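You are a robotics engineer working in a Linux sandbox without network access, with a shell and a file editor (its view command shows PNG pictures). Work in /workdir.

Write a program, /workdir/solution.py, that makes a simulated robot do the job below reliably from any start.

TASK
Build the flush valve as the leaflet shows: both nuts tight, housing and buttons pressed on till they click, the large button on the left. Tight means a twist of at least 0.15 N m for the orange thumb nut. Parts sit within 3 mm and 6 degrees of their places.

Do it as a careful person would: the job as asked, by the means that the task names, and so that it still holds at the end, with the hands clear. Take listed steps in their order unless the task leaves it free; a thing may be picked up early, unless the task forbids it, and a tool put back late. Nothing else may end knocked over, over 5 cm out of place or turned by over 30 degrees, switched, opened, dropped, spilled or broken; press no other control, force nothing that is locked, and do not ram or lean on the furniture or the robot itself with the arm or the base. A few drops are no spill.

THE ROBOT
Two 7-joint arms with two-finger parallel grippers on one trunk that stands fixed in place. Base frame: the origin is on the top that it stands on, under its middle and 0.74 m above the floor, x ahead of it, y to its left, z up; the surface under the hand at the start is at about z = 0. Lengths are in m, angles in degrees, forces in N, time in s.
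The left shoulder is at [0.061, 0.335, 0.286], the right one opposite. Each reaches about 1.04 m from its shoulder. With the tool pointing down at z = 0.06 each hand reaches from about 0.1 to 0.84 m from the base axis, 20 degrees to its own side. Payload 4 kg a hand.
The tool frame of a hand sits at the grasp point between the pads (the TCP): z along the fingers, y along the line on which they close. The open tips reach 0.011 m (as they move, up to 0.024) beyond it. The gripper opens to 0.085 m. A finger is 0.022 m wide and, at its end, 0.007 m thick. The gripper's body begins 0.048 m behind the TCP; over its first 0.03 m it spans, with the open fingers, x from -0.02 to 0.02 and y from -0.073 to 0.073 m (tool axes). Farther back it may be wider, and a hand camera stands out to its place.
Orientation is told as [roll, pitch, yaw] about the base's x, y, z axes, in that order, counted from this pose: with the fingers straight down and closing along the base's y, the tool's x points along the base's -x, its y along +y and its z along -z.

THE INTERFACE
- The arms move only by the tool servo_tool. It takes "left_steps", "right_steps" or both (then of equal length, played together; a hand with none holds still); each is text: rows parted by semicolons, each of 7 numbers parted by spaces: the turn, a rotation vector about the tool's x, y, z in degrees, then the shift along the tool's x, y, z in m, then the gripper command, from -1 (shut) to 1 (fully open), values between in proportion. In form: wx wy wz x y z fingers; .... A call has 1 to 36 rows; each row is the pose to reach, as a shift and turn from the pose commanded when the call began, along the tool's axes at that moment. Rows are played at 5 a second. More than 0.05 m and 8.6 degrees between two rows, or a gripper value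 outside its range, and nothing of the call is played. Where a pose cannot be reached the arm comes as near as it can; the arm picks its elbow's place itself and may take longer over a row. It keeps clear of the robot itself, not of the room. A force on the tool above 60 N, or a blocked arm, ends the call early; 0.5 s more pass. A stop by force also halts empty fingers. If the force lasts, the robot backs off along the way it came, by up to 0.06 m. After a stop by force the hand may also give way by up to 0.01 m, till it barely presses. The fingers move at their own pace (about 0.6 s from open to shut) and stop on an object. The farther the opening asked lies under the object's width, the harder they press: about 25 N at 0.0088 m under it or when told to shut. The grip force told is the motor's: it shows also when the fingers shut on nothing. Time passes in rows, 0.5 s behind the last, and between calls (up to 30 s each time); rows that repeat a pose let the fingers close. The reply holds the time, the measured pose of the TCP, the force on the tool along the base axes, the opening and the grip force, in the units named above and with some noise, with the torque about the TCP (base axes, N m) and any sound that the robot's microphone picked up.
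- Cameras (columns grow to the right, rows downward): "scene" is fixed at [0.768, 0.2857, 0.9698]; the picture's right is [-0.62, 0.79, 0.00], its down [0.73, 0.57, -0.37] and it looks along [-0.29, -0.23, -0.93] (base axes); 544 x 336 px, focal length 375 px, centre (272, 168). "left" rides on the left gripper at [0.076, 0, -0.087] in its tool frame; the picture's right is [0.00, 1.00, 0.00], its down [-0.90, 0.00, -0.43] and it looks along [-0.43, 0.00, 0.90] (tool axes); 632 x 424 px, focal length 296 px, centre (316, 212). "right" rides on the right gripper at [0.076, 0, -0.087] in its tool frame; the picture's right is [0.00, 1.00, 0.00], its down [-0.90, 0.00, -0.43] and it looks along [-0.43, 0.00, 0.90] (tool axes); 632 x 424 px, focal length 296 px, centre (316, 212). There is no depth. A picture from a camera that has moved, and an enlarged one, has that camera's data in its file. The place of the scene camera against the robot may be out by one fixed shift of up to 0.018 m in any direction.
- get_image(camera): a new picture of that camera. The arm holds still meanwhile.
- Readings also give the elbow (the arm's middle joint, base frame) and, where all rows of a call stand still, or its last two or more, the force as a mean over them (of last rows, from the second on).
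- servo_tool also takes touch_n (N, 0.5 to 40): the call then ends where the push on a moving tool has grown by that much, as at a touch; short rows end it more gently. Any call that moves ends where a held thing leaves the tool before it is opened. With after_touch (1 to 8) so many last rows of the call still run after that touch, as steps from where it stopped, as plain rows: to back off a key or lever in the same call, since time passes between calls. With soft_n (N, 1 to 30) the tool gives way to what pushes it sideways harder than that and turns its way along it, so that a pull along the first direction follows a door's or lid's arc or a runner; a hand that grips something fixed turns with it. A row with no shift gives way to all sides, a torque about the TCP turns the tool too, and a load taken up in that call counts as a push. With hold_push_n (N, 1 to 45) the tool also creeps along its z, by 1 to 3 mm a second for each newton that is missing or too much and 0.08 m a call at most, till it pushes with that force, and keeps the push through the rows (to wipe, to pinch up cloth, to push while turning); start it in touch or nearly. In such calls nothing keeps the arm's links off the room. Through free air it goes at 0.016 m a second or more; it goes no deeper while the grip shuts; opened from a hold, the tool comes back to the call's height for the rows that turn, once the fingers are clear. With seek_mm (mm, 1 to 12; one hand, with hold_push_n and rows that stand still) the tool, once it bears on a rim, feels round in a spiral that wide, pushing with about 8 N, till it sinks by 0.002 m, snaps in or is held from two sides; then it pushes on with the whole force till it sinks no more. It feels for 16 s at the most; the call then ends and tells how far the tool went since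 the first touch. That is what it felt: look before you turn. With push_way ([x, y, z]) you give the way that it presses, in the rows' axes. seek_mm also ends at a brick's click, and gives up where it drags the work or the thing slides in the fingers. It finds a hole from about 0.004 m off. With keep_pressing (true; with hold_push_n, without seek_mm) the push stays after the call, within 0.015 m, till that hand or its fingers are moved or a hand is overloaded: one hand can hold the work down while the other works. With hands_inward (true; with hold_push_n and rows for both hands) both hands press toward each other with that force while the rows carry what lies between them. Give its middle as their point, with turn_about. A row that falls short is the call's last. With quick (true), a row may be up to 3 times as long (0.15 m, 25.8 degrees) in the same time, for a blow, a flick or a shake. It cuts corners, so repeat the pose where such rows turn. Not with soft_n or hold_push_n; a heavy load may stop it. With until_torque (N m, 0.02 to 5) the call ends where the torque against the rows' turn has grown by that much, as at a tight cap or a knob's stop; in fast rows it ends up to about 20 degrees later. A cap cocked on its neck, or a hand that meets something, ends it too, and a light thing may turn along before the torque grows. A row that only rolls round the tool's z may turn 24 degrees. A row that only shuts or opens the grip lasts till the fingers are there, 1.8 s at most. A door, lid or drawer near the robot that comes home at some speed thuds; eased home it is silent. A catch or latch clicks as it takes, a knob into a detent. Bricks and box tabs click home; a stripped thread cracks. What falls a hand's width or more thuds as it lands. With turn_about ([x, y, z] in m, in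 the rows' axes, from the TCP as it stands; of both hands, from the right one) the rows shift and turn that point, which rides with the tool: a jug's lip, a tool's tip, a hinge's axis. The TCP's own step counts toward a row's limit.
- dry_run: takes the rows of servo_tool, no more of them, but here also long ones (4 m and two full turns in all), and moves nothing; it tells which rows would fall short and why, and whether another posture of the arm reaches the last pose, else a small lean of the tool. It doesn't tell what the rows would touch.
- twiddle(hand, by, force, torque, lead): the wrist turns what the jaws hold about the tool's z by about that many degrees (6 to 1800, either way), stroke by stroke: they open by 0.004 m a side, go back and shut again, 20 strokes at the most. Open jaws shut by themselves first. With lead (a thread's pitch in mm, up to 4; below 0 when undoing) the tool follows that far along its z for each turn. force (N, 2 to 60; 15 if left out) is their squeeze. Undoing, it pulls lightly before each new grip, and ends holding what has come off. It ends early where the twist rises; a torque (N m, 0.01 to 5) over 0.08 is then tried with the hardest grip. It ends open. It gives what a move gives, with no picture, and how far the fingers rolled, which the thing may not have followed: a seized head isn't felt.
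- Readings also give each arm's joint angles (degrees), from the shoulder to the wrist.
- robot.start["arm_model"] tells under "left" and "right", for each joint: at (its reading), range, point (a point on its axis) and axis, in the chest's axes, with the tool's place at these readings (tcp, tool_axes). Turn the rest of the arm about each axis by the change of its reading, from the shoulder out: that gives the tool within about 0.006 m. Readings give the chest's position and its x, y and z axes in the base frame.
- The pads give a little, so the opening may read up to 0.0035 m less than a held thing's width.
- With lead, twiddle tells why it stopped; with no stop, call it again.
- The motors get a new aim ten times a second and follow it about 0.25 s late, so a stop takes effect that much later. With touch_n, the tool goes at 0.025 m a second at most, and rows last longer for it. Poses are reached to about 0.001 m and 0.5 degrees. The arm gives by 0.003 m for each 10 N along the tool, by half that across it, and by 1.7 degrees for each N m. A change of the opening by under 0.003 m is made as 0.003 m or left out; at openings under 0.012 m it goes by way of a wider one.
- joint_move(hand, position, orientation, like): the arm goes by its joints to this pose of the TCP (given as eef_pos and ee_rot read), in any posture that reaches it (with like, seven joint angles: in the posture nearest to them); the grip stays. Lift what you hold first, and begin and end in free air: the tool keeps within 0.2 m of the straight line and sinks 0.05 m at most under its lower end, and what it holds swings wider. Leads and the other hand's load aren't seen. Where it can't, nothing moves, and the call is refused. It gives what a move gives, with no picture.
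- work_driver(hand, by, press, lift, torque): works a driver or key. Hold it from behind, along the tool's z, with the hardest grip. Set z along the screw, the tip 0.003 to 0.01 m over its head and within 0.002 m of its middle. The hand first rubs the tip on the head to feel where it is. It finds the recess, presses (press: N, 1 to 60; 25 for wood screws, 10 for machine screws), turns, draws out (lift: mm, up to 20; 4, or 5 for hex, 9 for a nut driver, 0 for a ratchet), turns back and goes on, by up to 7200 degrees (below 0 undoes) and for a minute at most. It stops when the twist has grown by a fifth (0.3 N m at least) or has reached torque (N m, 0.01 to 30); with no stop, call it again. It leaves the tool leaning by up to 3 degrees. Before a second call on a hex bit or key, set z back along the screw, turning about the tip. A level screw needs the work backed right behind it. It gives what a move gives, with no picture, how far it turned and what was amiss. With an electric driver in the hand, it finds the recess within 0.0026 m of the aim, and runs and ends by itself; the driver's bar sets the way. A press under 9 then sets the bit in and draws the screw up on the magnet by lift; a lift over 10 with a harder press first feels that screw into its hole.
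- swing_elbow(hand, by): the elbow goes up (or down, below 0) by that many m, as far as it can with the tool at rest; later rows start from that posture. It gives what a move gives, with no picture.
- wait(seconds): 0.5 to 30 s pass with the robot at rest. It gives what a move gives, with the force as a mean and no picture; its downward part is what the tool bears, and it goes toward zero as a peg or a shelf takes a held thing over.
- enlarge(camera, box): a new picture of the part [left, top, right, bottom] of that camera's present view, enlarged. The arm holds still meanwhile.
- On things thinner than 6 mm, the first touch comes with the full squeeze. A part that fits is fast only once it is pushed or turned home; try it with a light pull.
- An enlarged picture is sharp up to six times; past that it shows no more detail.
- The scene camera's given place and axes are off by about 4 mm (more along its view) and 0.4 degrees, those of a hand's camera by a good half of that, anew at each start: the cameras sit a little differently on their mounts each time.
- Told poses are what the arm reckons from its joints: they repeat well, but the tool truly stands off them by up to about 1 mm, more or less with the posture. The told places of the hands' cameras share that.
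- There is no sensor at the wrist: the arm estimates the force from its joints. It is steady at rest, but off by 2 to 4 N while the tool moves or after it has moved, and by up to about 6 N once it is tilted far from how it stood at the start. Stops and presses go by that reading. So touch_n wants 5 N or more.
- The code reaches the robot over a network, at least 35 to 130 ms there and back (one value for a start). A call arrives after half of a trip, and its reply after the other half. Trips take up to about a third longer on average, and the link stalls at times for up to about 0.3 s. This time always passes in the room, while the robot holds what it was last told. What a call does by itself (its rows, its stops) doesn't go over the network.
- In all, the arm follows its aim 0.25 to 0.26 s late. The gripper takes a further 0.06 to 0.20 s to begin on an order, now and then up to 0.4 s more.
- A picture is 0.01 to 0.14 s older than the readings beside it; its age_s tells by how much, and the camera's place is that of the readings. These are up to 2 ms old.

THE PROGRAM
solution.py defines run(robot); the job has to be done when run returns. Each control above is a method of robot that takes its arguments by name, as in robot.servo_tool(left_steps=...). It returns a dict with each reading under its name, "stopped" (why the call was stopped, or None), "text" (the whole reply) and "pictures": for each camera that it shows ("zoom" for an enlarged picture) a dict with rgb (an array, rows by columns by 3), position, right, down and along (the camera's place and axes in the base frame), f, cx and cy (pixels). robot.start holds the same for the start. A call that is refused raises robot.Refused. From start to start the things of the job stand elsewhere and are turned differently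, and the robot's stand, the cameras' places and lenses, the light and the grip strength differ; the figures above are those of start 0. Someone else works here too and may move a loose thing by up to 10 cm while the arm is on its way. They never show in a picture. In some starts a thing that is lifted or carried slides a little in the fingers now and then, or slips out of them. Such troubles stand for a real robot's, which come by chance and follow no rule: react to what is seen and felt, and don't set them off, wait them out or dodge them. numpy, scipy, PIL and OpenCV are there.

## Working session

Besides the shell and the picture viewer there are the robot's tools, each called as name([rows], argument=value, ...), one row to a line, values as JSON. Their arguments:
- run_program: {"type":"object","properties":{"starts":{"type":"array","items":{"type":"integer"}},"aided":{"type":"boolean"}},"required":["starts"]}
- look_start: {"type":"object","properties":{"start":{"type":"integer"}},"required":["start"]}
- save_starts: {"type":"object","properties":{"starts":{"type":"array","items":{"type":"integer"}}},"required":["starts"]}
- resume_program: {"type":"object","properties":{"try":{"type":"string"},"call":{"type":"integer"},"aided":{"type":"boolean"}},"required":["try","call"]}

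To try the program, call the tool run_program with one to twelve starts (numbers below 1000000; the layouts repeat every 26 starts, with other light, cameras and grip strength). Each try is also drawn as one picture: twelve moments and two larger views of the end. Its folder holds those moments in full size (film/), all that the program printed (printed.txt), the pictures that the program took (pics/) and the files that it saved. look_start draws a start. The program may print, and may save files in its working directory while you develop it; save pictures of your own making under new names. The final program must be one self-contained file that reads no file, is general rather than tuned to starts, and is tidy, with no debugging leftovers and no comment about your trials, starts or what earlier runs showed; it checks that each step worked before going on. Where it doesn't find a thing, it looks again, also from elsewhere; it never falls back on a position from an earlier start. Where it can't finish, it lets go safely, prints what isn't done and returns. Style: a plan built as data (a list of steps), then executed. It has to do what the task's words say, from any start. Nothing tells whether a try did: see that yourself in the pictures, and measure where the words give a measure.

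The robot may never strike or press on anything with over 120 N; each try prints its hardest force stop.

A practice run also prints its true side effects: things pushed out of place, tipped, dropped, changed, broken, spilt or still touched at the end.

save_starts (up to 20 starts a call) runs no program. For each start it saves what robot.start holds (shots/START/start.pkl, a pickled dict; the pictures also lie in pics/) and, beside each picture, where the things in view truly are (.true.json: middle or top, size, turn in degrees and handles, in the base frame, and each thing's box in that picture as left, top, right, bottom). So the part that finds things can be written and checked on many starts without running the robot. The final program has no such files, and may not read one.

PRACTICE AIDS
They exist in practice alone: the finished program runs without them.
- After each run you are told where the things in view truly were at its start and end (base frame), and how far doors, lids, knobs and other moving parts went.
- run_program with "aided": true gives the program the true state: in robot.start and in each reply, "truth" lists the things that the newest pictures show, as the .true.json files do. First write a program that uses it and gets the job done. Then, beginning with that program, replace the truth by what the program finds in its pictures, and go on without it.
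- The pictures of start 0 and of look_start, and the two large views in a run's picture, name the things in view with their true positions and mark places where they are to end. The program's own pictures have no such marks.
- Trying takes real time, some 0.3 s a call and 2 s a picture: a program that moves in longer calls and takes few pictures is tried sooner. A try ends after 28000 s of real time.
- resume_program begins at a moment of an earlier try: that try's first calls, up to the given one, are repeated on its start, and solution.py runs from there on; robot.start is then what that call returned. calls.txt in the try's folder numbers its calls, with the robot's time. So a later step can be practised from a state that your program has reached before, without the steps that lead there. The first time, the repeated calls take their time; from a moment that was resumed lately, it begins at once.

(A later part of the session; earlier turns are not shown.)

run_program(starts=[48,49,50,51], aided=true)

```text
start 48: the program ran to its end; ended at 165 s after 105 calls; force stops 0; side effects: none; picture: runs/021_start48/film.png
truly, at the start (base frame, m): red valve seal middle [0.545, -0.13, 0.022], turned 90.0 degrees; grey overflow tube middle [0.375, -0.13, 0.085], turned 90.0 degrees; large blue float middle [0.46, -0.13, 0.025], turned 90.0 degrees; small green float middle [0.55, 0.155, 0.022], turned 90.0 degrees; yellow guide bridge middle [0.505, -0.247, 0.022], turned 180.0 degrees; black top bridge middle [0.505, 0.29, 0.03], turned 180.0 degrees; white spacer sleeve middle [0.375, -0.21, 0.04], turned 90.0 degrees; white spacer sleeve middle [0.375, -0.275, 0.04], turned 90.0 degrees; orange thumb nut middle [0.475, 0.15, 0.018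], turned 90.0 degrees; orange thumb nut middle [0.475, 0.212, 0.018], turned 90.0 degrees; white button housing middle [0.38, 0.165, 0.024], turned 90.0 degrees; large chrome button middle [0.375, 0.243, 0.021], turned 90.0 degrees; small chrome button middle [0.375, 0.301, 0.021], turned 90.0 degrees; valve seat middle [0.46, 0.015, 0.099], turned 90.0 degrees; flush valve kit board middle [0.46, 0.015, 0.012], turned 90.0 degrees; valve leaflet middle [0.176, -0.037, 0.133], turned 92.0 degrees
truly, at the end (base frame, m): red valve seal middle [0.46, 0.015, 0.054], turned 45.0 degrees; grey overflow tube middle [0.39, -0.04, 0.085], turned 43.0 degrees; large blue float middle [0.46, -0.13, 0.025], turned 90.0 degrees; small green float middle [0.55, 0.155, 0.022], turned 90.0 degrees; yellow guide bridge middle [0.505, -0.247, 0.022], turned 180.0 degrees; black top bridge middle [0.505, 0.29, 0.03], turned 180.0 degrees; white spacer sleeve middle [0.375, -0.21, 0.04], turned 90.0 degrees; white spacer sleeve middle [0.375, -0.275, 0.04], turned 90.0 degrees; orange thumb nut middle [0.475, 0.15, 0.018], turned 90.0 degrees; orange thumb nut middle [0.475, 0.212, 0.018], turned 90.0 degrees; white button housing middle [0.38, 0.165, 0.024], turned 90.0 degrees; large chrome button middle [0.375, 0.243, 0.021], turned 90.0 degrees; small chrome button middle [0.375, 0.301, 0.021], turned 90.0 degrees; bathroom cleaner spray middle [0.387, -0.722, 0.25], turned -8.0 degrees; teal work t-shirt middle [0.239, -0.444, 0.046], its own corners (two of the hem, then the upper outer ends) [[0.196, -0.542, 0.002], [0.214, -0.51, 0.001], [0.279, -0.54, 0.031], [0.264, -0.54, 0.004]], the middle of its top edge [0.261, -0.385, 0.079], 12% lying open; orange towel middle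 [0.258, 0.469, 0.023], its own corners [[0.282, 0.514, 0.003], [0.149, 0.585, 0.011], [0.145, 0.519, 0.025], [0.395, 0.458, 0.003]], 26% lying open
Trying again: the part slipped out of the fingers.
Stopped: the overflow tube was not found. Not fitted: overflow tube, large float, guide bridge, spacer sleeve, spacer sleeve, small float, top bridge, thumb nut, thumb nut, button housing, large button, small button.

start 49: the program ran to its end; ended at 373 s after 241 calls; force stops 1, the hardest at 71 N; side effects: fv sleeve1 is still touched; picture: runs/021_start49/film.png
truly, at the start (base frame, m): red valve seal middle [0.545, -0.08, 0.022], turned 90.0 degrees; grey overflow tube middle [0.375, -0.08, 0.085], turned 90.0 degrees; large blue float middle [0.46, -0.08, 0.025], turned 90.0 degrees; small green float middle [0.55, 0.205, 0.022], turned 90.0 degrees; yellow guide bridge middle [0.505, -0.197, 0.022], turned 180.0 degrees; black top bridge middle [0.505, 0.34, 0.03], turned 180.0 degrees; white spacer sleeve middle [0.375, -0.16, 0.04], turned 90.0 degrees; white spacer sleeve middle [0.375, -0.225, 0.04], turned 90.0 degrees; orange thumb nut middle [0.475, 0.2, 0.018], turned 90.0 degrees; orange thumb nut middle [0.475, 0.262, 0.018], turned 90.0 degrees; white button housing middle [0.38, 0.215, 0.024], turned 90.0 degrees; large chrome button middle [0.375, 0.293, 0.021], turned 90.0 degrees; small chrome button middle [0.375, 0.351, 0.021], turned 90.0 degrees; valve seat middle [0.46, 0.065, 0.099], turned 90.0 degrees; flush valve kit board middle [0.46, 0.065, 0.012], turned 90.0 degrees; valve leaflet middle [0.18, 0.003, 0.133], turned 91.0 degrees
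truly, at the end (base frame, m): red valve seal middle [0.459, 0.063, 0.054], turned 130.0 degrees; grey overflow tube middle [0.46, 0.064, 0.114], turned 45.0 degrees; large blue float middle [0.46, 0.065, 0.076], turned 85.0 degrees; small green float middle [0.55, 0.205, 0.022], turned 90.0 degrees; yellow guide bridge middle [0.459, 0.064, 0.102], turned 90.0 degrees; black top bridge middle [0.505, 0.34, 0.03], turned 180.0 degrees; white spacer sleeve middle [0.46, 0.007, 0.136], turned 21.0 degrees; white spacer sleeve middle [0.45, -0.42, 0.307], turned 90.0 degrees; orange thumb nut middle [0.475, 0.2, 0.018], turned 90.0 degrees; orange thumb nut middle [0.475, 0.262, 0.018], turned 90.0 degrees; white button housing middle [0.38, 0.215, 0.024], turned 90.0 degrees; large chrome button middle [0.375, 0.293, 0.021], turned 90.0 degrees; small chrome button middle [0.375, 0.351, 0.021], turned 90.0 degrees; bathroom cleaner spray middle [0.387, -0.672, 0.25], turned -8.0 degrees; sanitiser spray middle [0.258, -0.681, 0.25], turned -5.0 degrees; teal work t-shirt middle [0.239, -0.394, 0.046], its own corners (two of the hem, then the upper outer ends) [[0.196, -0.492, 0.002], [0.214, -0.46, 0.001], [0.279, -0.49, 0.031], [0.264, -0.49, 0.004]], the middle of its top edge [0.261, -0.335, 0.079], 12% lying open
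Trying again: the seal does not go on.
Trying again: the valve was not found.
Stopped: the right arm did not get where it was sent: stopped in row 7 (right hand): the force on the tool passed its limit at 71 N (the readings are from after the stop); the commanded pose is now the measured one. Not fitted: spacer sleeve, small float, top bridge, thumb nut, thumb nut, button housing, large button, small button.

start 50: the program ran to its end; ended at 468 s after 336 calls; force stops 0; side effects: none; picture: runs/021_start50/film.png
truly, at the start (base frame, m): red valve seal middle [0.545, -0.18, 0.022], turned 90.0 degrees; grey overflow tube middle [0.375, -0.18, 0.085], turned 90.0 degrees; large blue float middle [0.46, -0.18, 0.025], turned 90.0 degrees; small green float middle [0.55, 0.105, 0.022], turned 90.0 degrees; yellow guide bridge middle [0.505, -0.297, 0.022], turned 180.0 degrees; black top bridge middle [0.505, 0.24, 0.03], turned -180.0 degrees; white spacer sleeve middle [0.375, -0.26, 0.04], turned 90.0 degrees; white spacer sleeve middle [0.375, -0.325, 0.04], turned 90.0 degrees; orange thumb nut middle [0.475, 0.1, 0.018], turned 90.0 degrees; orange thumb nut middle [0.475, 0.162, 0.018], turned 90.0 degrees; white button housing middle [0.38, 0.115, 0.024], turned 90.0 degrees; large chrome button middle [0.375, 0.193, 0.021], turned 90.0 degrees; small chrome button middle [0.375, 0.251, 0.021], turned 90.0 degrees; valve seat middle [0.46, -0.035, 0.099], turned 90.0 degrees; flush valve kit board middle [0.46, -0.035, 0.012], turned 90.0 degrees; valve leaflet middle [0.191, -0.057, 0.133], turned 92.0 degrees
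truly, at the end (base frame, m): red valve seal middle [0.459, -0.036, 0.054], turned 53.0 degrees; grey overflow tube middle [0.461, -0.035, 0.114], turned 45.0 degrees; large blue float middle [0.461, -0.035, 0.076], turned 65.0 degrees; small green float middle [0.461, -0.036, 0.118], turned 38.0 degrees; yellow guide bridge middle [0.461, -0.035, 0.102], turned -90.0 degrees; black top bridge middle [0.46, -0.036, 0.178], turned -89.0 degrees; white spacer sleeve middle [0.461, -0.091, 0.136], turned 30.0 degrees; white spacer sleeve middle [0.46, 0.02, 0.136], turned 30.0 degrees; orange thumb nut middle [0.57, -0.036, 0.018], turned 52.0 degrees; orange thumb nut middle [0.475, 0.162, 0.018], turned 90.0 degrees; white button housing middle [0.38, 0.115, 0.024], turned 90.0 degrees; large chrome button middle [0.375, 0.193, 0.021], turned 90.0 degrees; small chrome button middle [0.375, 0.251, 0.021], turned 90.0 degrees; orange towel middle [0.258, 0.42, 0.023], its own corners [[0.282, 0.464, 0.003], [0.149, 0.535, 0.011], [0.145, 0.469, 0.025], [0.395, 0.408, 0.003]], 26% lying open; teal work t-shirt middle [0.239, -0.494, 0.046], its own corners (two of the hem, then the upper outer ends) [[0.196, -0.592, 0.002], [0.215, -0.56, 0.001], [0.279, -0.59, 0.031], [0.264, -0.59, 0.004]], the middle of its top edge [0.261, -0.435, 0.079], 12% lying open; bathroom cleaner spray middle [0.387, -0.772, 0.25], turned -8.0 degrees
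Trying again: the part slipped out of the fingers.
Trying again: the valve was not found.
Trying again: the thumb nut is not where it was.
Stopped: the thumb nut was not found. Not fitted: thumb nut, thumb nut, button housing, large button, small button.

start 51: the program ran to its end; ended at 376 s after 248 calls; force stops 0; side effects: none; picture: runs/021_start51/film.png
truly, at the start (base frame, m): red valve seal middle [0.545, -0.18, 0.022], turned 90.0 degrees; grey overflow tube middle [0.375, -0.18, 0.085], turned 90.0 degrees; large blue float middle [0.46, -0.18, 0.025], turned 90.0 degrees; small green float middle [0.55, 0.105, 0.022], turned 90.0 degrees; yellow guide bridge middle [0.505, -0.297, 0.022], turned 180.0 degrees; black top bridge middle [0.505, 0.24, 0.03], turned 180.0 degrees; white spacer sleeve middle [0.375, -0.26, 0.04], turned 90.0 degrees; white spacer sleeve middle [0.375, -0.325, 0.04], turned 90.0 degrees; orange thumb nut middle [0.475, 0.1, 0.018], turned 90.0 degrees; orange thumb nut middle [0.475, 0.162, 0.018], turned 90.0 degrees; white button housing middle [0.38, 0.115, 0.024], turned 90.0 degrees; large chrome button middle [0.375, 0.193, 0.021], turned 90.0 degrees; small chrome button middle [0.375, 0.251, 0.021], turned 90.0 degrees; valve seat middle [0.46, -0.035, 0.099], turned 90.0 degrees; flush valve kit board middle [0.46, -0.035, 0.012], turned 90.0 degrees; orange towel middle [0.258, 0.419, 0.023], its own corners [[0.282, 0.464, 0.003], [0.149, 0.535, 0.011], [0.145, 0.469, 0.025], [0.395, 0.408, 0.003]], 26% lying open
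truly, at the end (base frame, m): red valve seal middle [0.459, -0.034, 0.058], turned 49.0 degrees; grey overflow tube middle [0.428, -0.233, 0.085], turned 87.0 degrees; large blue float middle [0.46, -0.18, 0.025], turned 90.0 degrees; small green float middle [0.55, 0.105, 0.022], turned 90.0 degrees; yellow guide bridge middle [0.505, -0.297, 0.022], turned 180.0 degrees; black top bridge middle [0.505, 0.24, 0.03], turned 180.0 degrees; white spacer sleeve middle [0.375, -0.26, 0.04], turned 90.0 degrees; white spacer sleeve middle [0.375, -0.325, 0.04], turned 90.0 degrees; orange thumb nut middle [0.475, 0.1, 0.018], turned 90.0 degrees; orange thumb nut middle [0.475, 0.162, 0.018], turned 90.0 degrees; white button housing middle [0.38, 0.115, 0.024], turned 90.0 degrees; large chrome button middle [0.375, 0.193, 0.021], turned 90.0 degrees; small chrome button middle [0.375, 0.251, 0.021], turned 90.0 degrees; orange towel middle [0.258, 0.419, 0.023], its own corners [[0.282, 0.464, 0.003], [0.149, 0.535, 0.011], [0.145, 0.469, 0.025], [0.395, 0.408, 0.003]], 26% lying open; teal work t-shirt middle [0.239, -0.494, 0.046], its own corners (two of the hem, then the upper outer ends) [[0.196, -0.592, 0.002], [0.214, -0.56, 0.001], [0.279, -0.59, 0.031], [0.264, -0.59, 0.004]], the middle of its top edge [0.261, -0.435, 0.079], 12% lying open; bathroom cleaner spray middle [0.387, -0.772, 0.25], turned -8.0 degrees
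Trying again: the seal does not sit at its place.
Trying again: the overflow tube sticks on its way down.
Trying again: the overflow tube sticks on its way down.
Trying again: the overflow tube sticks on its way down.
Trying again: the overflow tube sticks on its way down.
Trying again: the overflow tube sticks on its way down.
Trying again: the valve was not found.
Stopped: the overflow tube could not be fitted. Not fitted: overflow tube, large float, guide bridge, spacer sleeve, spacer sleeve, small float, top bridge, thumb nut, thumb nut, button housing, large button, small button.
```

```bash
cd /workdir && cat src/p1_geometry.py src/p2_kit.py src/p3_vision.py
```

```text
"""Builds the flush valve as its leaflet shows.

Lengths are in millimetres and angles in degrees, except where the robot is spoken to. The parts
are found by matching the edges of their known shapes in the pictures of the hand cameras.
"""
from dataclasses import dataclass, replace
from functools import cached_property
from itertools import product

import cv2
import numpy as np
from scipy.spatial.transform import Rotation


class Setback(Exception):
    """Something did not work out; the step may be tried again."""


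# ---------------------------------------------------------------- geometry

UP = np.array([0.0, 0.0, 1.0])


def norm(vectors):
    return np.linalg.norm(vectors, axis=-1)


def unit(vectors):
    return vectors / np.maximum(norm(vectors), 1e-9)[..., None]


def rotation(vector):
    return Rotation.from_rotvec(np.radians(vector)).as_matrix()


def rotation_vector(matrix):
    return np.degrees(Rotation.from_matrix(matrix).as_rotvec())


def wrapped(angle, period=360):
    return (angle + period / 2) % period - period / 2


class Pose:
    """A rigid placement: the position p, and the axes as the columns of R."""

    def __init__(self, p=(0, 0, 0), R=np.eye(3)):
        self.p, self.R = np.array(p, float), np.array(R, float)

    def __matmul__(self, other):
        return Pose(self.apply(other.p), self.R @ other.R)

    def inverse(self):
        return Pose(-self.p @ self.R, self.R.T)

    def apply(self, points):
        return np.asarray(points) @ self.R.T + self.p

    def local(self, points):
        return (np.asarray(points) - self.p) @ self.R

    def shifted(self, x=0, y=0, z=0):
        return Pose(self.p + (x, y, z), self.R)

    def at_height(self, z):
        return Pose((*self.p[:2], z), self.R)

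    def nudged(self, twist):
        """The pose after a shift along and a turn about its own axes."""
        return self @ Pose(twist[:3], rotation(twist[3:]))

    def twist_to(self, other):
        return np.concatenate([self.local(other.p), rotation_vector(self.R.T @ other.R)])

    @property
    def yaw(self):
        return np.degrees(np.arctan2(-self.R[0, 1], self.R[1, 1]))

    @property
    def tilt(self):
        return np.degrees(np.arccos(np.clip(self.R[2, 2], -1, 1)))


def upright(p, yaw=0):
    return Pose(p, rotation(UP * yaw))


def circle(centre, radius):
    """Points on a level circle, with its direction at each."""
    angles = np.linspace(0, 2 * np.pi, int(np.clip(3 * radius, 20, 60)), endpoint=False)
    outward = np.column_stack([np.cos(angles), np.sin(angles), 0 * angles])
    return np.hstack([centre + radius * outward, np.cross(UP, outward)])


def line(start, end):
    """Points on a straight line, with its direction at each."""
    way = np.subtract(end, start)
    count = int(np.clip(norm(way) / 3, 1, 30))
    shares = (np.arange(count)[:, None] + 0.5) / count
    return np.hstack([start + shares * way, np.tile(unit(way), (count, 1))])


@dataclass(frozen=True)
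class Solid:
    """An upright prism: round if size is a radius, a box if it is (length, width)."""
    size: object
    low: float
    high: float
    x: float = 0
    y: float = 0
    holes: tuple = ()       # (x, radius) of each
    bevel: float = 0        # by how much the top edges are eased
    cap: bool = False       # the top of a taper, whose sides show no edges

    @property
    def round(self):
        return np.isscalar(self.size)

    def corners(self, z, inset=0):
        half = np.array(self.size) / 2 - inset
        return [np.array([self.x + a * half[0], self.y + b * half[1], z])
                for a, b in ((1, 1), (-1, 1), (-1, -1), (1, -1))]

    def outline(self, z, inset=0):
        if self.round:
            return circle((self.x, self.y, z), self.size - inset)
        corners = self.corners(z, inset)
        return np.vstack([line(corners[k - 1], corners[k]) for k in range(4)])

    @cached_property
    def top_edges(self):
        z = self.high - self.bevel
        rims = [circle((self.x + x, self.y, z), radius + self.bevel) for x, radius in self.holes]
        return np.vstack([self.outline(z, self.bevel), *rims])

    def side_edges(self, eye):
        """The lower outline, and the upright edges as they stand out when seen from the eye."""
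        if self.cap:
            return np.zeros((0, 6))
        if self.round:
            centre = np.array([self.x, self.y, self.low])
            toward = (eye - centre) * (1, 1, 0)
            cosine = min(self.size / max(norm(toward), 1e-6), 1)
            feet = [centre + self.size * (cosine * unit(toward) + side * np.sqrt(1 - cosine ** 2)
                                          * np.cross(UP, unit(toward))) for side in (1, -1)]
        else:
            feet = self.corners(self.low)
        rise = UP * (self.high - self.low - 2 * self.bevel)
        return np.vstack([self.outline(self.low), *(line(foot, foot + rise) for foot in feet)])

    def distance(self, points):
        """How far the points lie outside the outline, seen from above; below 0 inside it."""
        flat = points[:, :2] - (self.x, self.y)
        return norm(flat) - self.size if self.round else (abs(flat) - np.array(self.size) / 2).max(1)

    def hides(self, points, eye):
        """Whether the solid stands between each of the points and the eye."""
        skin = 0.15 + self.bevel
        start = points - (self.x, self.y, (self.low + self.high) / 2)
        way = eye - points + 1e-7
        footprint = (2 * self.size,) * 2 if self.round else self.size
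        half = np.array([*footprint, self.high - self.low]) / 2 - skin
        bounds = np.sort([(-half - start) / way, (half - start) / way], axis=0)
        enter, leave = np.maximum(bounds[0].max(1), 0), np.minimum(bounds[1].min(1), 1)
        start, way = start[:, :2], way[:, :2]
        if self.round:
            nearest = -(start * way).sum(1) / norm(way) ** 2
            miss = norm(start + nearest[:, None] * way)
            chord = np.sqrt(np.maximum(half[0] ** 2 - miss ** 2, 0)) / norm(way)
            enter, leave = np.maximum(enter, nearest - chord), np.minimum(leave, nearest + chord)
        hidden = leave > enter
        for x, radius in self.holes:
            ends = [norm(start + share[:, None] * way - (x, 0)) for share in (enter, leave)]
            hidden &= np.maximum(*ends) > radius + skin
        return hidden


def ring(outer, inner, low, high, bevel=0):
    return Solid(outer, low, high, holes=((0, inner),), bevel=bevel)


# ---------------------------------------------------------------- the kit

BOARD = 10      # height of the board on which the kit is laid out
STUD = 56       # from the middle of the seat to each stud
LARGE_HOLE, SMALL_HOLE = -12.5, 16.5    # along the housing, from its middle


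@dataclass(frozen=True)
class Kind:
    """A sort of part. Its solids stand on the origin; x runs along its length."""
    name: str
    solids: tuple
    colour: str
    period: float = 0       # the turn after which it looks the same; 0 if it is round
    rests: float = BOARD    # height of its foot where it is laid out
    width: float = 0        # between the fingers
    tips: float = 0         # height of the fingertips over its foot
    aside: float = 0        # from its axis to the grip

    @cached_property
    def height(self):
        return max(solid.high for solid in self.solids)

    @cached_property
    def top_edges(self):
        return np.vstack([solid.top_edges for solid in self.solids])

    @cached_property
    def radius(self):
        return norm(self.top_edges[:, :2]).max()


SEAT = Kind("valve seat", (
    Solid((170, 110), 0, 13.2, bevel=0.6),
    Solid(34.2, 13.2, 39, bevel=0.3),
    ring(16.2, 13.3, 39, 45.3, 0.2),
    *(solid for x in (-STUD, STUD) for solid in (
        Solid(7.2, 31, 88, x, bevel=0.3), Solid(4, 88, 176.5, x), Solid(3, 176.5, 178, x, cap=True))),
), "chrome", period=180)
SEAL = Kind("seal", (ring(26, 17, 0, 7, 0.4),), "red", rests=BOARD + 8, width=12.5, tips=2.5, aside=19.5)
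TUBE = Kind("overflow tube", (
    Solid(25.8, 17, 21, bevel=0.3), Solid(14.5, 21, 143.5),
    Solid(12.7, 143.5, 149, holes=((0, 11.5),), cap=True),
), "grey", width=29, tips=115)
BLUE_FLOAT = Kind("large float", (ring(27, 15.25, 0, 30, 0.3),), "blue", width=54, tips=17)
GREEN_FLOAT = Kind("small float", (ring(22, 15.25, 0, 24, 0.3),), "green", width=44, tips=13)
BRIDGE_PLATE = Solid((136, 44), 0, 8, holes=((-STUD, 4.8), (0, 15.3), (STUD, 4.8)))
GUIDE_BRIDGE = Kind("guide bridge", (BRIDGE_PLATE,), "yellow", period=180, rests=BOARD + 8,
                    width=44, tips=-1.5)
TOP_BRIDGE = Kind("top bridge", (BRIDGE_PLATE, ring(19, 15.4, 8, 24, 0.3)), "black", period=180,
                  rests=BOARD + 8, width=44, tips=-1.5)
SLEEVE = Kind("spacer sleeve", (ring(9, 4.6, 0, 60, 0.3),), "white", width=18, tips=38)
NUT = Kind("thumb nut", (ring(13, 4.3, 0, 16, 0.3),), "orange", width=27, tips=3.5)
HOUSING = Kind("button housing", (
    Solid((60, 46), 18, 28, holes=((LARGE_HOLE, 12.7), (SMALL_HOLE, 9.2))), Solid(22, 0, 18),
), "white", period=360, width=46, tips=16)
LARGE_BUTTON = Kind("large button", (Solid(12, 0, 20.4), Solid(10.5, 20.4, 22, cap=True)),
                    "chrome", width=24, tips=11)
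SMALL_BUTTON = Kind("small button", (Solid(8.5, 0, 20.4), Solid(7, 20.4, 22, cap=True)),
                    "chrome", width=17, tips=11)


@dataclass(eq=False)
class Thing:
    kind: Kind
    pose: Pose

    @property
    def middle(self):
        return self.pose.apply(UP * self.kind.height / 2)

    @property
    def outline(self):
        return self.pose.apply(self.kind.top_edges[:, :3])

    @property
    def hull(self):
        return np.vstack([self.outline, self.pose.apply(self.kind.solids[0].outline(0)[:, :3])])

    def moved(self, frame, twist):
        """The thing after a shift along and a turn about the axes of this frame."""
        return Thing(self.kind, frame.nudged(twist) @ frame.inverse() @ self.pose)

    def hides(self, points, eye):
        points, eye = self.pose.local(points), self.pose.local(eye)
        return np.any([solid.hides(points, eye) for solid in self.kind.solids], axis=0)


def fingertip(opening):
    """How far the fingertips reach beyond the TCP; the fingers swing on links."""
    return np.sqrt(57.15 ** 2 - (opening / 2 - 5.4) ** 2) - 32.5


def gripper(opening):
    """The hand as it points down with its TCP at the origin; it closes along y."""
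    tip, half = -fingertip(opening), opening / 2
    fingers = [Solid((width, outer - inner), tip + low, high, y=side * (outer + inner) / 2)
               for side in (-1, 1)
               for width, inner, outer, low, high in (
                   (22, half, half + 7.5, 0, 48), (22, half, half + 13, 7, 48),
                   (40, half + 2, min(half + 36, 73), 37, 48))]
    return Kind("hand", (*fingers, Solid((40, 146), 48, 105), Solid(38, 78, 200)), "")


CAMERA_BODY = (Solid((36, 26), 84, 200, -83), Solid((40, 26), 102, 200, -52),
               Solid((26, 26), 86, 200, 43), Solid((42, 92), 135, 200, -60))
CAMERA_PLACE = np.array([-76, 0, 87])


def crowding(pose, opening, things, wanted=14):
    """How far the hand, coming down to this pose, falls short of the wanted gap to the things."""
    total = 0
    for thing in things:
        points = pose.local(thing.outline)
        gaps = [np.maximum(solid.distance(points), solid.low - points[:, 2]).min()
                for solid in (*gripper(opening).solids, *CAMERA_BODY)]
        total += (np.maximum(wanted - np.array(gaps), 0) ** 3).sum()
    return total ** (1 / 3)


# ---------------------------------------------------------------- matching shapes to pictures

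class View:
    """A picture with its camera's place, and the hand and load that hide some of it."""

    def __init__(self, picture, mount, hand, load=None):
        axes = np.column_stack([picture[key] for key in ("right", "down", "along")])
        self.told = Pose(1000 * np.array(picture["position"]), Rotation.from_matrix(axes).as_matrix())
        self.pose, self.hand, self.load = self.told @ mount, hand, load
        self.f, self.centre = picture["f"], np.array([picture["cx"], picture["cy"]]) - 0.5
        self.rgb = cv2.GaussianBlur(picture["rgb"].astype(np.float32), (0, 0), 0.8)
        self.size = np.array(self.rgb.shape[1::-1])
        self.tones = 16 * np.sqrt(self.rgb + 4)
        self.grain = max(0.4, np.median(norm(self.tones[::3, 2::3] - self.tones[::3, :-2:3])) / 2)

    @cached_property
    def field(self):
        return edge_field(self.tones, self.grain)

    @cached_property
    def open_view(self):
        """For every fourth pixel, 1 where the hand leaves the view free."""
        pixels = np.mgrid[:self.size[1]:4, :self.size[0]:4][::-1].transpose(1, 2, 0)
        rays = np.dstack([(pixels - self.centre) / self.f, np.ones(pixels.shape[:2])])
        shown = self.shows(self.pose.apply(300 * rays))
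        return cv2.erode(np.float32(shown), np.ones((5, 5)), borderValue=0)

    def project(self, points):
        seen = self.pose.local(points)
        return self.f * seen[..., :2] / np.maximum(seen[..., 2:], 1) + self.centre

    def slopes(self, points):
        """The pixels by which each point moves for a millimetre along each base axis."""
        seen = self.pose.local(points)
        rows = self.pose.R.T[:2] - (seen[..., :2] / seen[..., 2:])[..., None] * self.pose.R[:, 2]
        return rows * (self.f / seen[..., 2])[..., None, None]

    def shows(self, points, things=()):
        pixels = self.project(points)
        shown = ((pixels > 3) & (pixels < self.size - 4)).all(-1)
        for thing in filter(None, (self.hand, self.load, *things)):
            shown[shown] = ~thing.hides(points[shown], self.pose.p)
        return shown


def sample(image, pixels):
    pixels = np.clip(pixels, -1e4, 1e4).astype(np.float32)
    return cv2.remap(image, pixels[..., 0], pixels[..., 1], cv2.INTER_LINEAR,
                     borderMode=cv2.BORDER_REPLICATE)


def edge_field(tones, grain):
    """How clear an edge is at each pixel, as a vector at twice the angle of its normal."""
    down, right = np.gradient(tones, axis=(0, 1))
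    xx, yy, xy = (cv2.GaussianBlur(term.sum(-1), (0, 0), 0.7)
                  for term in (right * right, down * down, right * down))
    return np.dstack([xx - yy, 2 * xy]) / (xx + yy + (4 * grain) ** 2)[..., None]


def doubled(ways):
    """Directions in the form that edge_field gives them."""
    x, y = ways.T[:2]
    return np.column_stack([x * x - y * y, 2 * x * y])


class Edges:
    """The points on a thing's edges that a view ought to show."""

    def __init__(self, thing, view, others=()):
        eye = thing.pose.local(view.pose.p)
        edges = np.vstack([thing.kind.top_edges, *(s.side_edges(eye) for s in thing.kind.solids)])
        points, ways = thing.pose.apply(edges[:, :3]), edges[:, 3:] @ thing.pose.R.T
        shown = view.shows(points, (thing, *others))
        shown &= abs((ways * unit(points - view.pose.p)).sum(1)) < 0.97
        self.view, self.points, self.count = view, points[shown], int(shown.sum())
        slopes = view.slopes(self.points)
        self.along = unit(np.einsum("nij,nj->ni", slopes, ways[shown]))
        self.across = self.along[:, ::-1] * (1, -1)
        self.gradient = np.einsum("ni,nij->nj", self.across, slopes)
        self.scale = norm(self.gradient)

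    def motion(self, frame):
        """By how many pixels each edge moves sideways as its point is nudged in this frame."""
        moment = np.radians(np.cross(self.points - frame.p, self.gradient))
        return np.hstack([self.gradient @ frame.R, moment @ frame.R])

    def match(self, reach):
        """For each point, the pixels to the likeliest edge within reach, and how clear that is."""
        reach = np.maximum(reach * self.scale, 1.0)[:, None]
        span = min(np.ceil(2 * reach.max()) + 2, 40)
        steps = np.arange(-span, span + 0.1, 0.5)
        scan = self.view.project(self.points)[:, None] + steps[:, None] * self.across[:, None]
        profile = np.mean([sample(self.view.tones, scan + k * self.along[:, None])
                           for k in (-2, -1, 0, 1, 2)], axis=0)
        rise = norm(profile[:, 2:] - profile[:, :-2]) / self.view.grain
        before, peak, after, steps = rise[:, :-2], rise[:, 1:-1], rise[:, 2:], steps[2:-2]
        merit = (peak >= np.maximum(before, after)) * peak / (peak + 12)
        best = np.arange(self.count), (merit * np.exp(-0.5 * (steps / reach) ** 2)).argmax(1)
        before, peak, after = before[best], peak[best], after[best]
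        nudge = 0.25 * (before - after) / np.minimum(before - 2 * peak + after, -1e-6)
        return steps[best[1]] + np.clip(nudge, -0.5, 0.5), peak ** 4 / (peak ** 4 + 2.5 ** 4)

    def equations(self, reach):
        """The offsets with their weights and with the spread that a true match has."""
        offsets, clear = self.match(reach)
        spread = np.hypot(0.35, 0.2 * self.scale)
        return offsets, clear / spread ** 2 / max(1, self.count / 30), np.maximum(
            spread, 0.5 * reach * self.scale)


def edges_of(thing, views, others=()):
    return [edges for edges in (Edges(thing, view, others) for view in views) if edges.count >= 8]


def robust_step(motions, equations, drift, slack):
    """The least-squares step that heeds only edges which agree, held back by a prior."""
    offsets, weights, spread = map(np.concatenate, zip(*equations))
    motions, firmness = np.vstack(motions), 1 / np.maximum(slack, 1e-3) ** 2
    step = np.zeros(len(slack))
    for _ in range(5):
        trust = weights / (1 + ((offsets - motions @ step) / (2 * spread)) ** 2) ** 2
        step = np.linalg.solve(motions.T * trust @ motions + np.diag(firmness),
                               motions.T * trust @ offsets - firmness * drift)
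    return step


REACHES = (1.2, 0.9, 0.6, 0.45, 0.35)


def refine(thing, views, slack, others=(), frame=None):
    """The thing moved until its edges lie on those seen; slack is how freely, along each axis."""
    frame, twist, fitted = frame or thing.pose, np.zeros(6), thing
    for reach in REACHES:
        sights = edges_of(fitted, views, others)
        if sights:
            twist += robust_step([edges.motion(frame.nudged(twist)) for edges in sights],
                                 [edges.equations(reach) for edges in sights], twist, np.array(slack))
            fitted = thing.moved(frame, twist)
    return fitted


def search(thing, views, spans, others=(), frame=None):
    """The thing at the best of a grid of poses that reaches this far along each axis."""
    frame, sights = frame or thing.pose, edges_of(thing, views, others)
    if not sights:
        return thing
    points = frame.local(np.vstack([edges.points for edges in sights]))
    levers = [np.radians(norm(np.delete(points, axis, 1)).mean()) for axis in range(3)]
    lengths = np.array(spans) * [1, 1, 1, *levers]
    pitch = max(0.7, (np.prod(2 * lengths[lengths > 0]) / 4000) ** (1 / np.count_nonzero(lengths)))
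    twists = np.array(list(product(*(np.linspace(-span, span, 2 * int(np.ceil(length / pitch)) + 1)
                                     for span, length in zip(spans, lengths)))))
    turns, scores = frame.R @ rotation(twists[:, 3:]), 0
    for edges in sights:
        few = slice(None, None, 1 + edges.count // 150)
        points = frame.local(edges.points[few]) @ turns.swapaxes(1, 2) + frame.apply(twists[:, None, :3])
        field = cv2.GaussianBlur(edges.view.field, (0, 0), 0.35 * pitch * edges.scale.mean())
        scores += (sample(field, edges.view.project(points)) * doubled(edges.across[few])).sum((1, 2))
    return thing.moved(frame, twists[np.argmax(scores)])


def support(thing, views, others=()):
    """The share of the thing's edges that the views bear out."""
    shares = []
    for edges in edges_of(thing, views, others):
        offsets, _ = edges.match(0.5)
        pixels = edges.view.project(edges.points) + offsets[:, None] * edges.across
        clear = (sample(edges.view.field, pixels[None])[0] * doubled(edges.across)).sum(1)
        shares += list(np.maximum(clear, 0) * (abs(offsets) < np.hypot(0.8, 0.5 * edges.scale)))
    return np.sum(shares) / max(len(shares), 25)


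def rough_mount(thing, views):
    """The camera's shift on its mount, from where each view by itself puts the thing."""
    rows = [np.hstack([-view.told.R, np.eye(3)[:, :2]]) for view in views]
    seen = [search(thing, [view], (9, 9, 14, 0, 0, 0)).pose.p - thing.pose.p for view in views]
    shifts = np.linalg.lstsq(np.vstack([*rows, 0.1 * np.eye(5)]), np.r_[np.ravel(seen), [0] * 5],
                             rcond=None)[0]
    thing.pose = thing.pose.shifted(*shifts[3:])
    return Pose(shifts[:3])


def calibrate(things, views, mount):
    """How the camera sits on its mount, from several views of things of known height."""
    slack = np.array([3, 3, 6, 0.3, 0.3, 0.3] + [5, 5, 0, 0, 0, 3] * len(things))
    for reach in (2, 1.5) + REACHES:
        motions, equations = [], []
        for view in views:
            view.pose = view.told @ mount
        for k, thing in enumerate(things):
            for edges in edges_of(thing, views, [other for other in things if other is not thing]):
                motion = np.zeros((edges.count, len(slack)))
                motion[:, :6] = -edges.motion(edges.view.pose)
                motion[:, 6 * k + 6:6 * k + 12] = edges.motion(thing.pose)
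                motions.append(motion)
                equations.append(edges.equations(reach))
        drift = np.pad(Pose().twist_to(mount), (0, 6 * len(things)))
        steps = robust_step(motions, equations, drift, slack).reshape(-1, 6)
        mount = mount.nudged(steps[0])
        for thing, step in zip(things, steps[1:]):
            thing.pose = thing.pose.nudged(step)
    return mount
```

```bash
cd /workdir && cat src/p4_find.py src/p5_hand.py src/p6_plan.py
```

```text
# ---------------------------------------------------------------- finding the parts

HUES = {"red": (-15, 15), "orange": (15, 39), "yellow": (39, 72), "green": (98, 165),
        "blue": (190, 245)}
SHADES = {"black": (0, 0.85), "grey": (0.4, 1.4), "white": (1.05, np.inf)}
CELL = 1.5
TABLE = np.mgrid[250:700:CELL, -520:520:CELL].transpose(1, 2, 0)


def colour_at(points, views, things):
    seen = [sample(view.rgb, view.project(points)[None])[0][view.shows(points, things)]
            for view in views]
    return np.median(np.vstack(seen), axis=0) if sum(map(len, seen)) else np.full(3, 128.0)


def surface_colour(thing, views, others):
    solid = thing.kind.solids[0]
    skin = np.vstack([solid.outline(solid.high, 2.5), solid.outline((solid.low + solid.high) / 2)])
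    return colour_at(thing.pose.apply(skin[:, :3]), views, (thing, *others))


def has_hue(thing, views, others):
    """Whether the thing's surface shows the hue of its kind, or none if that has none."""
    colour = surface_colour(thing, views, others)
    hue, saturation, _ = cv2.cvtColor(np.float32([[colour]]), cv2.COLOR_RGB2HSV)[0, 0]
    if thing.kind.colour not in HUES:
        return saturation < 0.5
    low, high = HUES[thing.kind.colour]
    return saturation > 0.24 and (hue - low) % 360 < high - low


def has_shade(thing, views, others):
    """Whether the thing is as light or dark against the board around it as its kind is."""
    low, high = SHADES.get(thing.kind.colour, (0, np.inf))
    around = circle((*thing.middle[:2], BOARD), thing.kind.radius + 12)[:, :3]
    board = colour_at(around, views, (thing, *others)).mean()
    return low * board < surface_colour(thing, views, others).mean() < high * board


def plan_of_edges(views, height):
    """The edges that the views agree on at this height over the table, seen from above."""
    points = np.dstack([TABLE, np.full(TABLE.shape[:2], height)])
    total, weight = 0, 0.3
    for view in views:
        pixels = view.project(points)
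        free = sample(view.open_view, pixels / 4)[..., None]
        total += free * edge_field(sample(view.tones, pixels), 1.5 * view.grain)
        weight += free
    return cv2.GaussianBlur(total / weight, (0, 0), 0.6)


def guesses(kind, views, count):
    """The upright poses on the board at which the tops of this kind's solids match best."""
    solids = sorted(kind.solids, key=lambda solid: -len(solid.top_edges))[:2]
    plans = [plan_of_edges(views, kind.rests + solid.high) for solid in solids]
    yaws = np.arange(0, kind.period or 1, 200 / kind.radius)
    half = int(kind.radius / CELL) + 2
    best, best_yaw = np.full(TABLE.shape[:2], -np.inf), np.zeros(TABLE.shape[:2])
    for yaw in yaws:
        score = 0
        for solid, plan in zip(solids, plans):
            points, ways = (solid.top_edges.reshape(-1, 2, 3) @ rotation(UP * yaw).T).swapaxes(0, 1)
            stencil = np.zeros((2 * half + 1, 2 * half + 1, 2), np.float32)
            np.add.at(stencil, tuple(np.rint(points[:, :2].T / CELL + half).astype(int)),
                      doubled(ways * (1, -1, 0)))
            score += sum(cv2.filter2D(plan[..., k], -1, stencil[..., k]) for k in (0, 1))
        best_yaw[score > best] = yaw
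        best = np.maximum(best, score)
    peaks = np.argwhere(best >= cv2.dilate(best, np.ones((13, 13))))
    peaks = peaks[np.argsort(-best[tuple(peaks.T)])[:count]]
    return [Thing(kind, upright((*TABLE[i, j], kind.rests), best_yaw[i, j])) for i, j in peaks]


def locate(thing, views, others=(), span=3, rise=0):
    """The thing fitted to the views, within the span sideways and the rise up or down."""
    turn = min(span * 1.5, 15) if thing.kind.period else 0
    if span:
        thing = search(thing, views, (span, span, rise * (rise > 1), 0, 0, turn), others)
    return refine(thing, views, (3, 3, rise, 0, 0, 2 * bool(thing.kind.period)), others)


def overlaps(thing, other):
    for first, second in ((thing, other), (other, thing)):
        inside = np.vstack([first.middle, (first.outline + 0.2 * first.middle) / 1.2])
        if second.kind.solids[0].distance(second.pose.local(inside)).min() < 0:
            return True
    return False


def is_there(thing, views, others, enough=0.45):
    return support(thing, views, others) > enough and has_hue(thing, views, others)


def find(kind, views, others=(), within=lambda thing: True):
    """The best match for a part of this kind that stands apart from the other things, or None."""
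    matches = []
    for thing in guesses(kind, views, 30):
        if (len(matches) < 3 and within(thing) and not any(overlaps(thing, other) for other in others)
                and has_hue(thing, views, others) and has_shade(thing, views, others)):
            matches.append(locate(thing, views, others))
    best = max(matches, key=lambda thing: support(thing, views, others), default=None)
    return best if best and is_there(best, views, others, 0.3) else None


# ---------------------------------------------------------------- the hands

TOOL_AXES = np.array([-1, 1, -1])       # from a hand's upright axes to those of its tool
WIDE_OPEN = 85
CRUISE = 265                            # height of the TCP at which an empty hand clears the kit


class Hand:
    """One arm. Its pose is upright when the fingers point down and close along the base's y."""

    def __init__(self, robot, name):
        self.robot, self.name, self.side = robot, name, 1 if name == "left" else -1
        self.mount = Pose()
        self.load = None        # what it holds, posed in its own axes
        self.clicked = False    # whether a snap was heard since it took hold
        self.read(robot.start)
        self.aim, self.asked = self.pose, min(self.opening, WIDE_OPEN)

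    def read(self, reply):
        def own(key):
            return np.array(reply[f"{self.name}_{key}"], float)

        turn = Rotation.from_euler("xyz", own("ee_rot"), degrees=True).as_matrix()
        self.pose = Pose(1000 * own("eef_pos"), turn)
        self.opening = 1000 * float(own("grip_width"))
        self.wrist_yaw = 180 - self.side * own("joint angles")[6]
        self.clicked |= "snap" in str(reply.get("heard"))

    @property
    def held(self):
        return self.load and Thing(self.load.kind, self.pose @ self.load.pose)

    @property
    def height(self):
        """That of the load's foot over the board."""
        return self.held.pose.p[2] - BOARD

    def play(self, poses, **options):
        """Runs one call through these poses. Tells whether it ended at a touch."""
        fingers = np.clip(2 * self.asked / WIDE_OPEN - 1, -1, 1)
        rows = []
        for pose in poses:
            shift, turn = self.aim.twist_to(pose).reshape(2, 3) * TOOL_AXES
            rows.append(" ".join(f"{value:.5f}" for value in (*turn, *shift / 1000, fingers)))
        reply = self.robot.servo_tool(**{f"{self.name}_steps": ";".join(rows)}, **options)
        self.read(reply)
        goal, stopped = poses[-1], reply["stopped"] or ""
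        touched = "as much as was asked" in stopped
        if touched or "hold_push_n" in options:
            self.aim = self.pose if "seek_mm" in options else goal.at_height(self.pose.p[2])
        elif stopped or norm(goal.p - self.pose.p) > 12:
            self.aim = self.pose
        else:
            self.aim = goal.nudged(0.25 * goal.twist_to(self.pose))
        if "left the tool" in stopped:
            self.load = None
            raise Setback("the part slipped out of the fingers")
        if not touched and "hold_push_n" not in options and self.aim is self.pose:
            raise Setback(f"the {self.name} arm did not get where it was sent: {stopped}")
        return touched

    def move(self, goal, stride=40, **options):
        """Goes straight to the goal, turning the way that keeps the wrist within its range."""
        start = self.aim
        first = self.wrist_yaw + wrapped(start.yaw - self.wrist_yaw)
        last = first + wrapped(goal.yaw - first)
        if abs(last - first) > 20:
            last = goal.yaw % 360
        leans = [rotation_vector(pose.R @ rotation(-UP * pose.yaw)) for pose in (start, goal)]
        turn = abs(last - first) + norm(leans[1] - leans[0])
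        count = int(np.ceil(max(norm(goal.p - start.p) / stride, turn / 7.5, 1)))
        poses = [Pose(start.p + share * (goal.p - start.p),
                      rotation(leans[0] + share * (leans[1] - leans[0]))
                      @ rotation(UP * (first + share * (last - first))))
                 for share in np.arange(1, count + 1) / count]
        rows = 22 if turn > 165 else 36
        return any(self.play(poses[k:k + rows], **options) for k in range(0, count, rows))

    def settle(self, goal, stride=40):
        """Goes to the goal and makes up for it once if it ends clearly off."""
        self.move(goal, stride)
        if norm((self.pose.p - goal.p)[:2]) > 0.6:
            self.move(goal)

    def rise(self, height, stride=40):
        if self.aim.p[2] < height - 1:
            self.move(self.aim.at_height(height), stride)

    def travel(self, goal, height=CRUISE):
        """Goes to the goal by way of a height at which nothing is in the way."""
        self.rise(height)
        if goal.p[2] < height - 1:
            self.move(goal.at_height(height))
        self.move(goal)

    def grip(self, opening):
        self.asked = opening
        self.play([self.aim])

    def lower(self, height, touch):
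        """Lowers the load's foot toward this height over the board, till it meets this force."""
        return self.move(self.aim.at_height(self.pose.p[2] + height - self.height), 4, touch_n=touch)

    def release(self):
        """Lets go of the load, if any, and rises clear."""
        if self.load or self.asked < self.opening - 3:
            self.load = None
            self.grip(self.opening + 7)
        if self.aim.p[2] < CRUISE:
            self.move(self.aim.shifted(z=25), stride=10)
        self.rise(CRUISE)

    def twiddle(self, torque, lead):
        """Screws on what lies between the fingers. Tells whether it has come tight."""
        reply = self.robot.twiddle(hand=self.name, by=1800, force=15, torque=torque, lead=lead)
        self.read(reply)
        self.aim, self.asked, self.load = self.pose, self.opening, None
        return "rose to the torque" in reply["text"]

    def park(self):
        place = upright((450, 420 * self.side, 340), 180)
        if norm(self.pose.p - place.p) > 20:
            self.travel(place)

    def look(self, points=None):
        """A new view: all that the camera sees, or enlarged to the part around these points."""
        body = Thing(gripper(self.opening), self.pose)
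        box = self.box_around(points) if points is not None else None
        if box:
            picture = self.robot.enlarge(camera=self.name, box=box)["pictures"]["zoom"]
        else:
            picture = self.robot.get_image(camera=self.name)["pictures"][self.name]
        view = View(picture, self.mount, body, self.held)
        if points is None:
            self.lens = view.f, view.centre, view.size, self.pose.inverse() @ view.told
        return view

    def box_around(self, points):
        f, centre, size, place = self.lens
        seen = (self.pose @ place @ self.mount).local(points)
        pixels = np.clip(f * seen[:, :2] / np.maximum(seen[:, 2:], 1) + centre, 0, size)
        low, high = pixels.min(0) - 18, pixels.max(0) + 18
        share = max(*((high - low) / size), 0.3)
        if share > 0.85:
            return None
        corner = np.clip((low + high - share * size) / 2, 0, (1 - share) * size)
        return [int(value) for value in (*corner, *(corner + share * size))]


def viewpoint(point, yaw, height=CRUISE, ahead=0, aside=0):
    """The hand's pose with its camera over the point, or so far ahead or aside of it."""
    return upright((*point[:2], height), yaw) @ Pose((-CAMERA_PLACE[0] - ahead, aside, 0))


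# ---------------------------------------------------------------- the plan

@dataclass(frozen=True, eq=False)
class Step:
    """One part to fit. Heights are those of its foot over the board."""
    kind: Kind
    action: str         # the method of Job that brings it home
    host: Kind          # what it goes onto
    entry: float        # the height at which it meets that
    home: float         # the height at which it belongs
    x: float = 0        # along the host
    lead_in: float = 8  # how far below the entry it is surely on
    let_go: float = 0   # where the hand can follow it no farther, so that it slides the rest


# The seat's x runs from left to right for someone who faces the leaflet.
PLAN = [
    Step(SEAL, "slide_on", SEAT, entry=45.3, home=40, let_go=43),
    Step(TUBE, "slide_on", SEAT, entry=45.3, home=29),
    Step(BLUE_FLOAT, "slide_on", TUBE, entry=178, home=51, let_go=98),
    Step(GUIDE_BRIDGE, "slide_on", SEAT, entry=178, home=88, let_go=115),
    Step(SLEEVE, "slide_on", SEAT, entry=178, home=96, x=-STUD),
    Step(SLEEVE, "slide_on", SEAT, entry=178, home=96, x=STUD),
    Step(GREEN_FLOAT, "slide_on", TUBE, entry=178, home=96, let_go=100),
    Step(TOP_BRIDGE, "slide_on", SEAT, entry=178, home=156),
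    Step(NUT, "screw_on", SEAT, entry=178, home=164, x=STUD, lead_in=4),
    Step(NUT, "screw_on", SEAT, entry=178, home=164, x=-STUD, lead_in=4),
    Step(HOUSING, "press_on", TOP_BRIDGE, entry=180, home=164, lead_in=5),
    Step(LARGE_BUTTON, "press_on", HOUSING, entry=192, home=185, x=LARGE_HOLE, lead_in=3),
    Step(SMALL_BUTTON, "press_on", HOUSING, entry=192, home=185, x=SMALL_HOLE, lead_in=3),
]
TIGHT = 0.28        # N m, with a margin over the 0.15 that is asked
THREAD_PITCH = 1.25
ATTEMPTS = 6        # for each step
```

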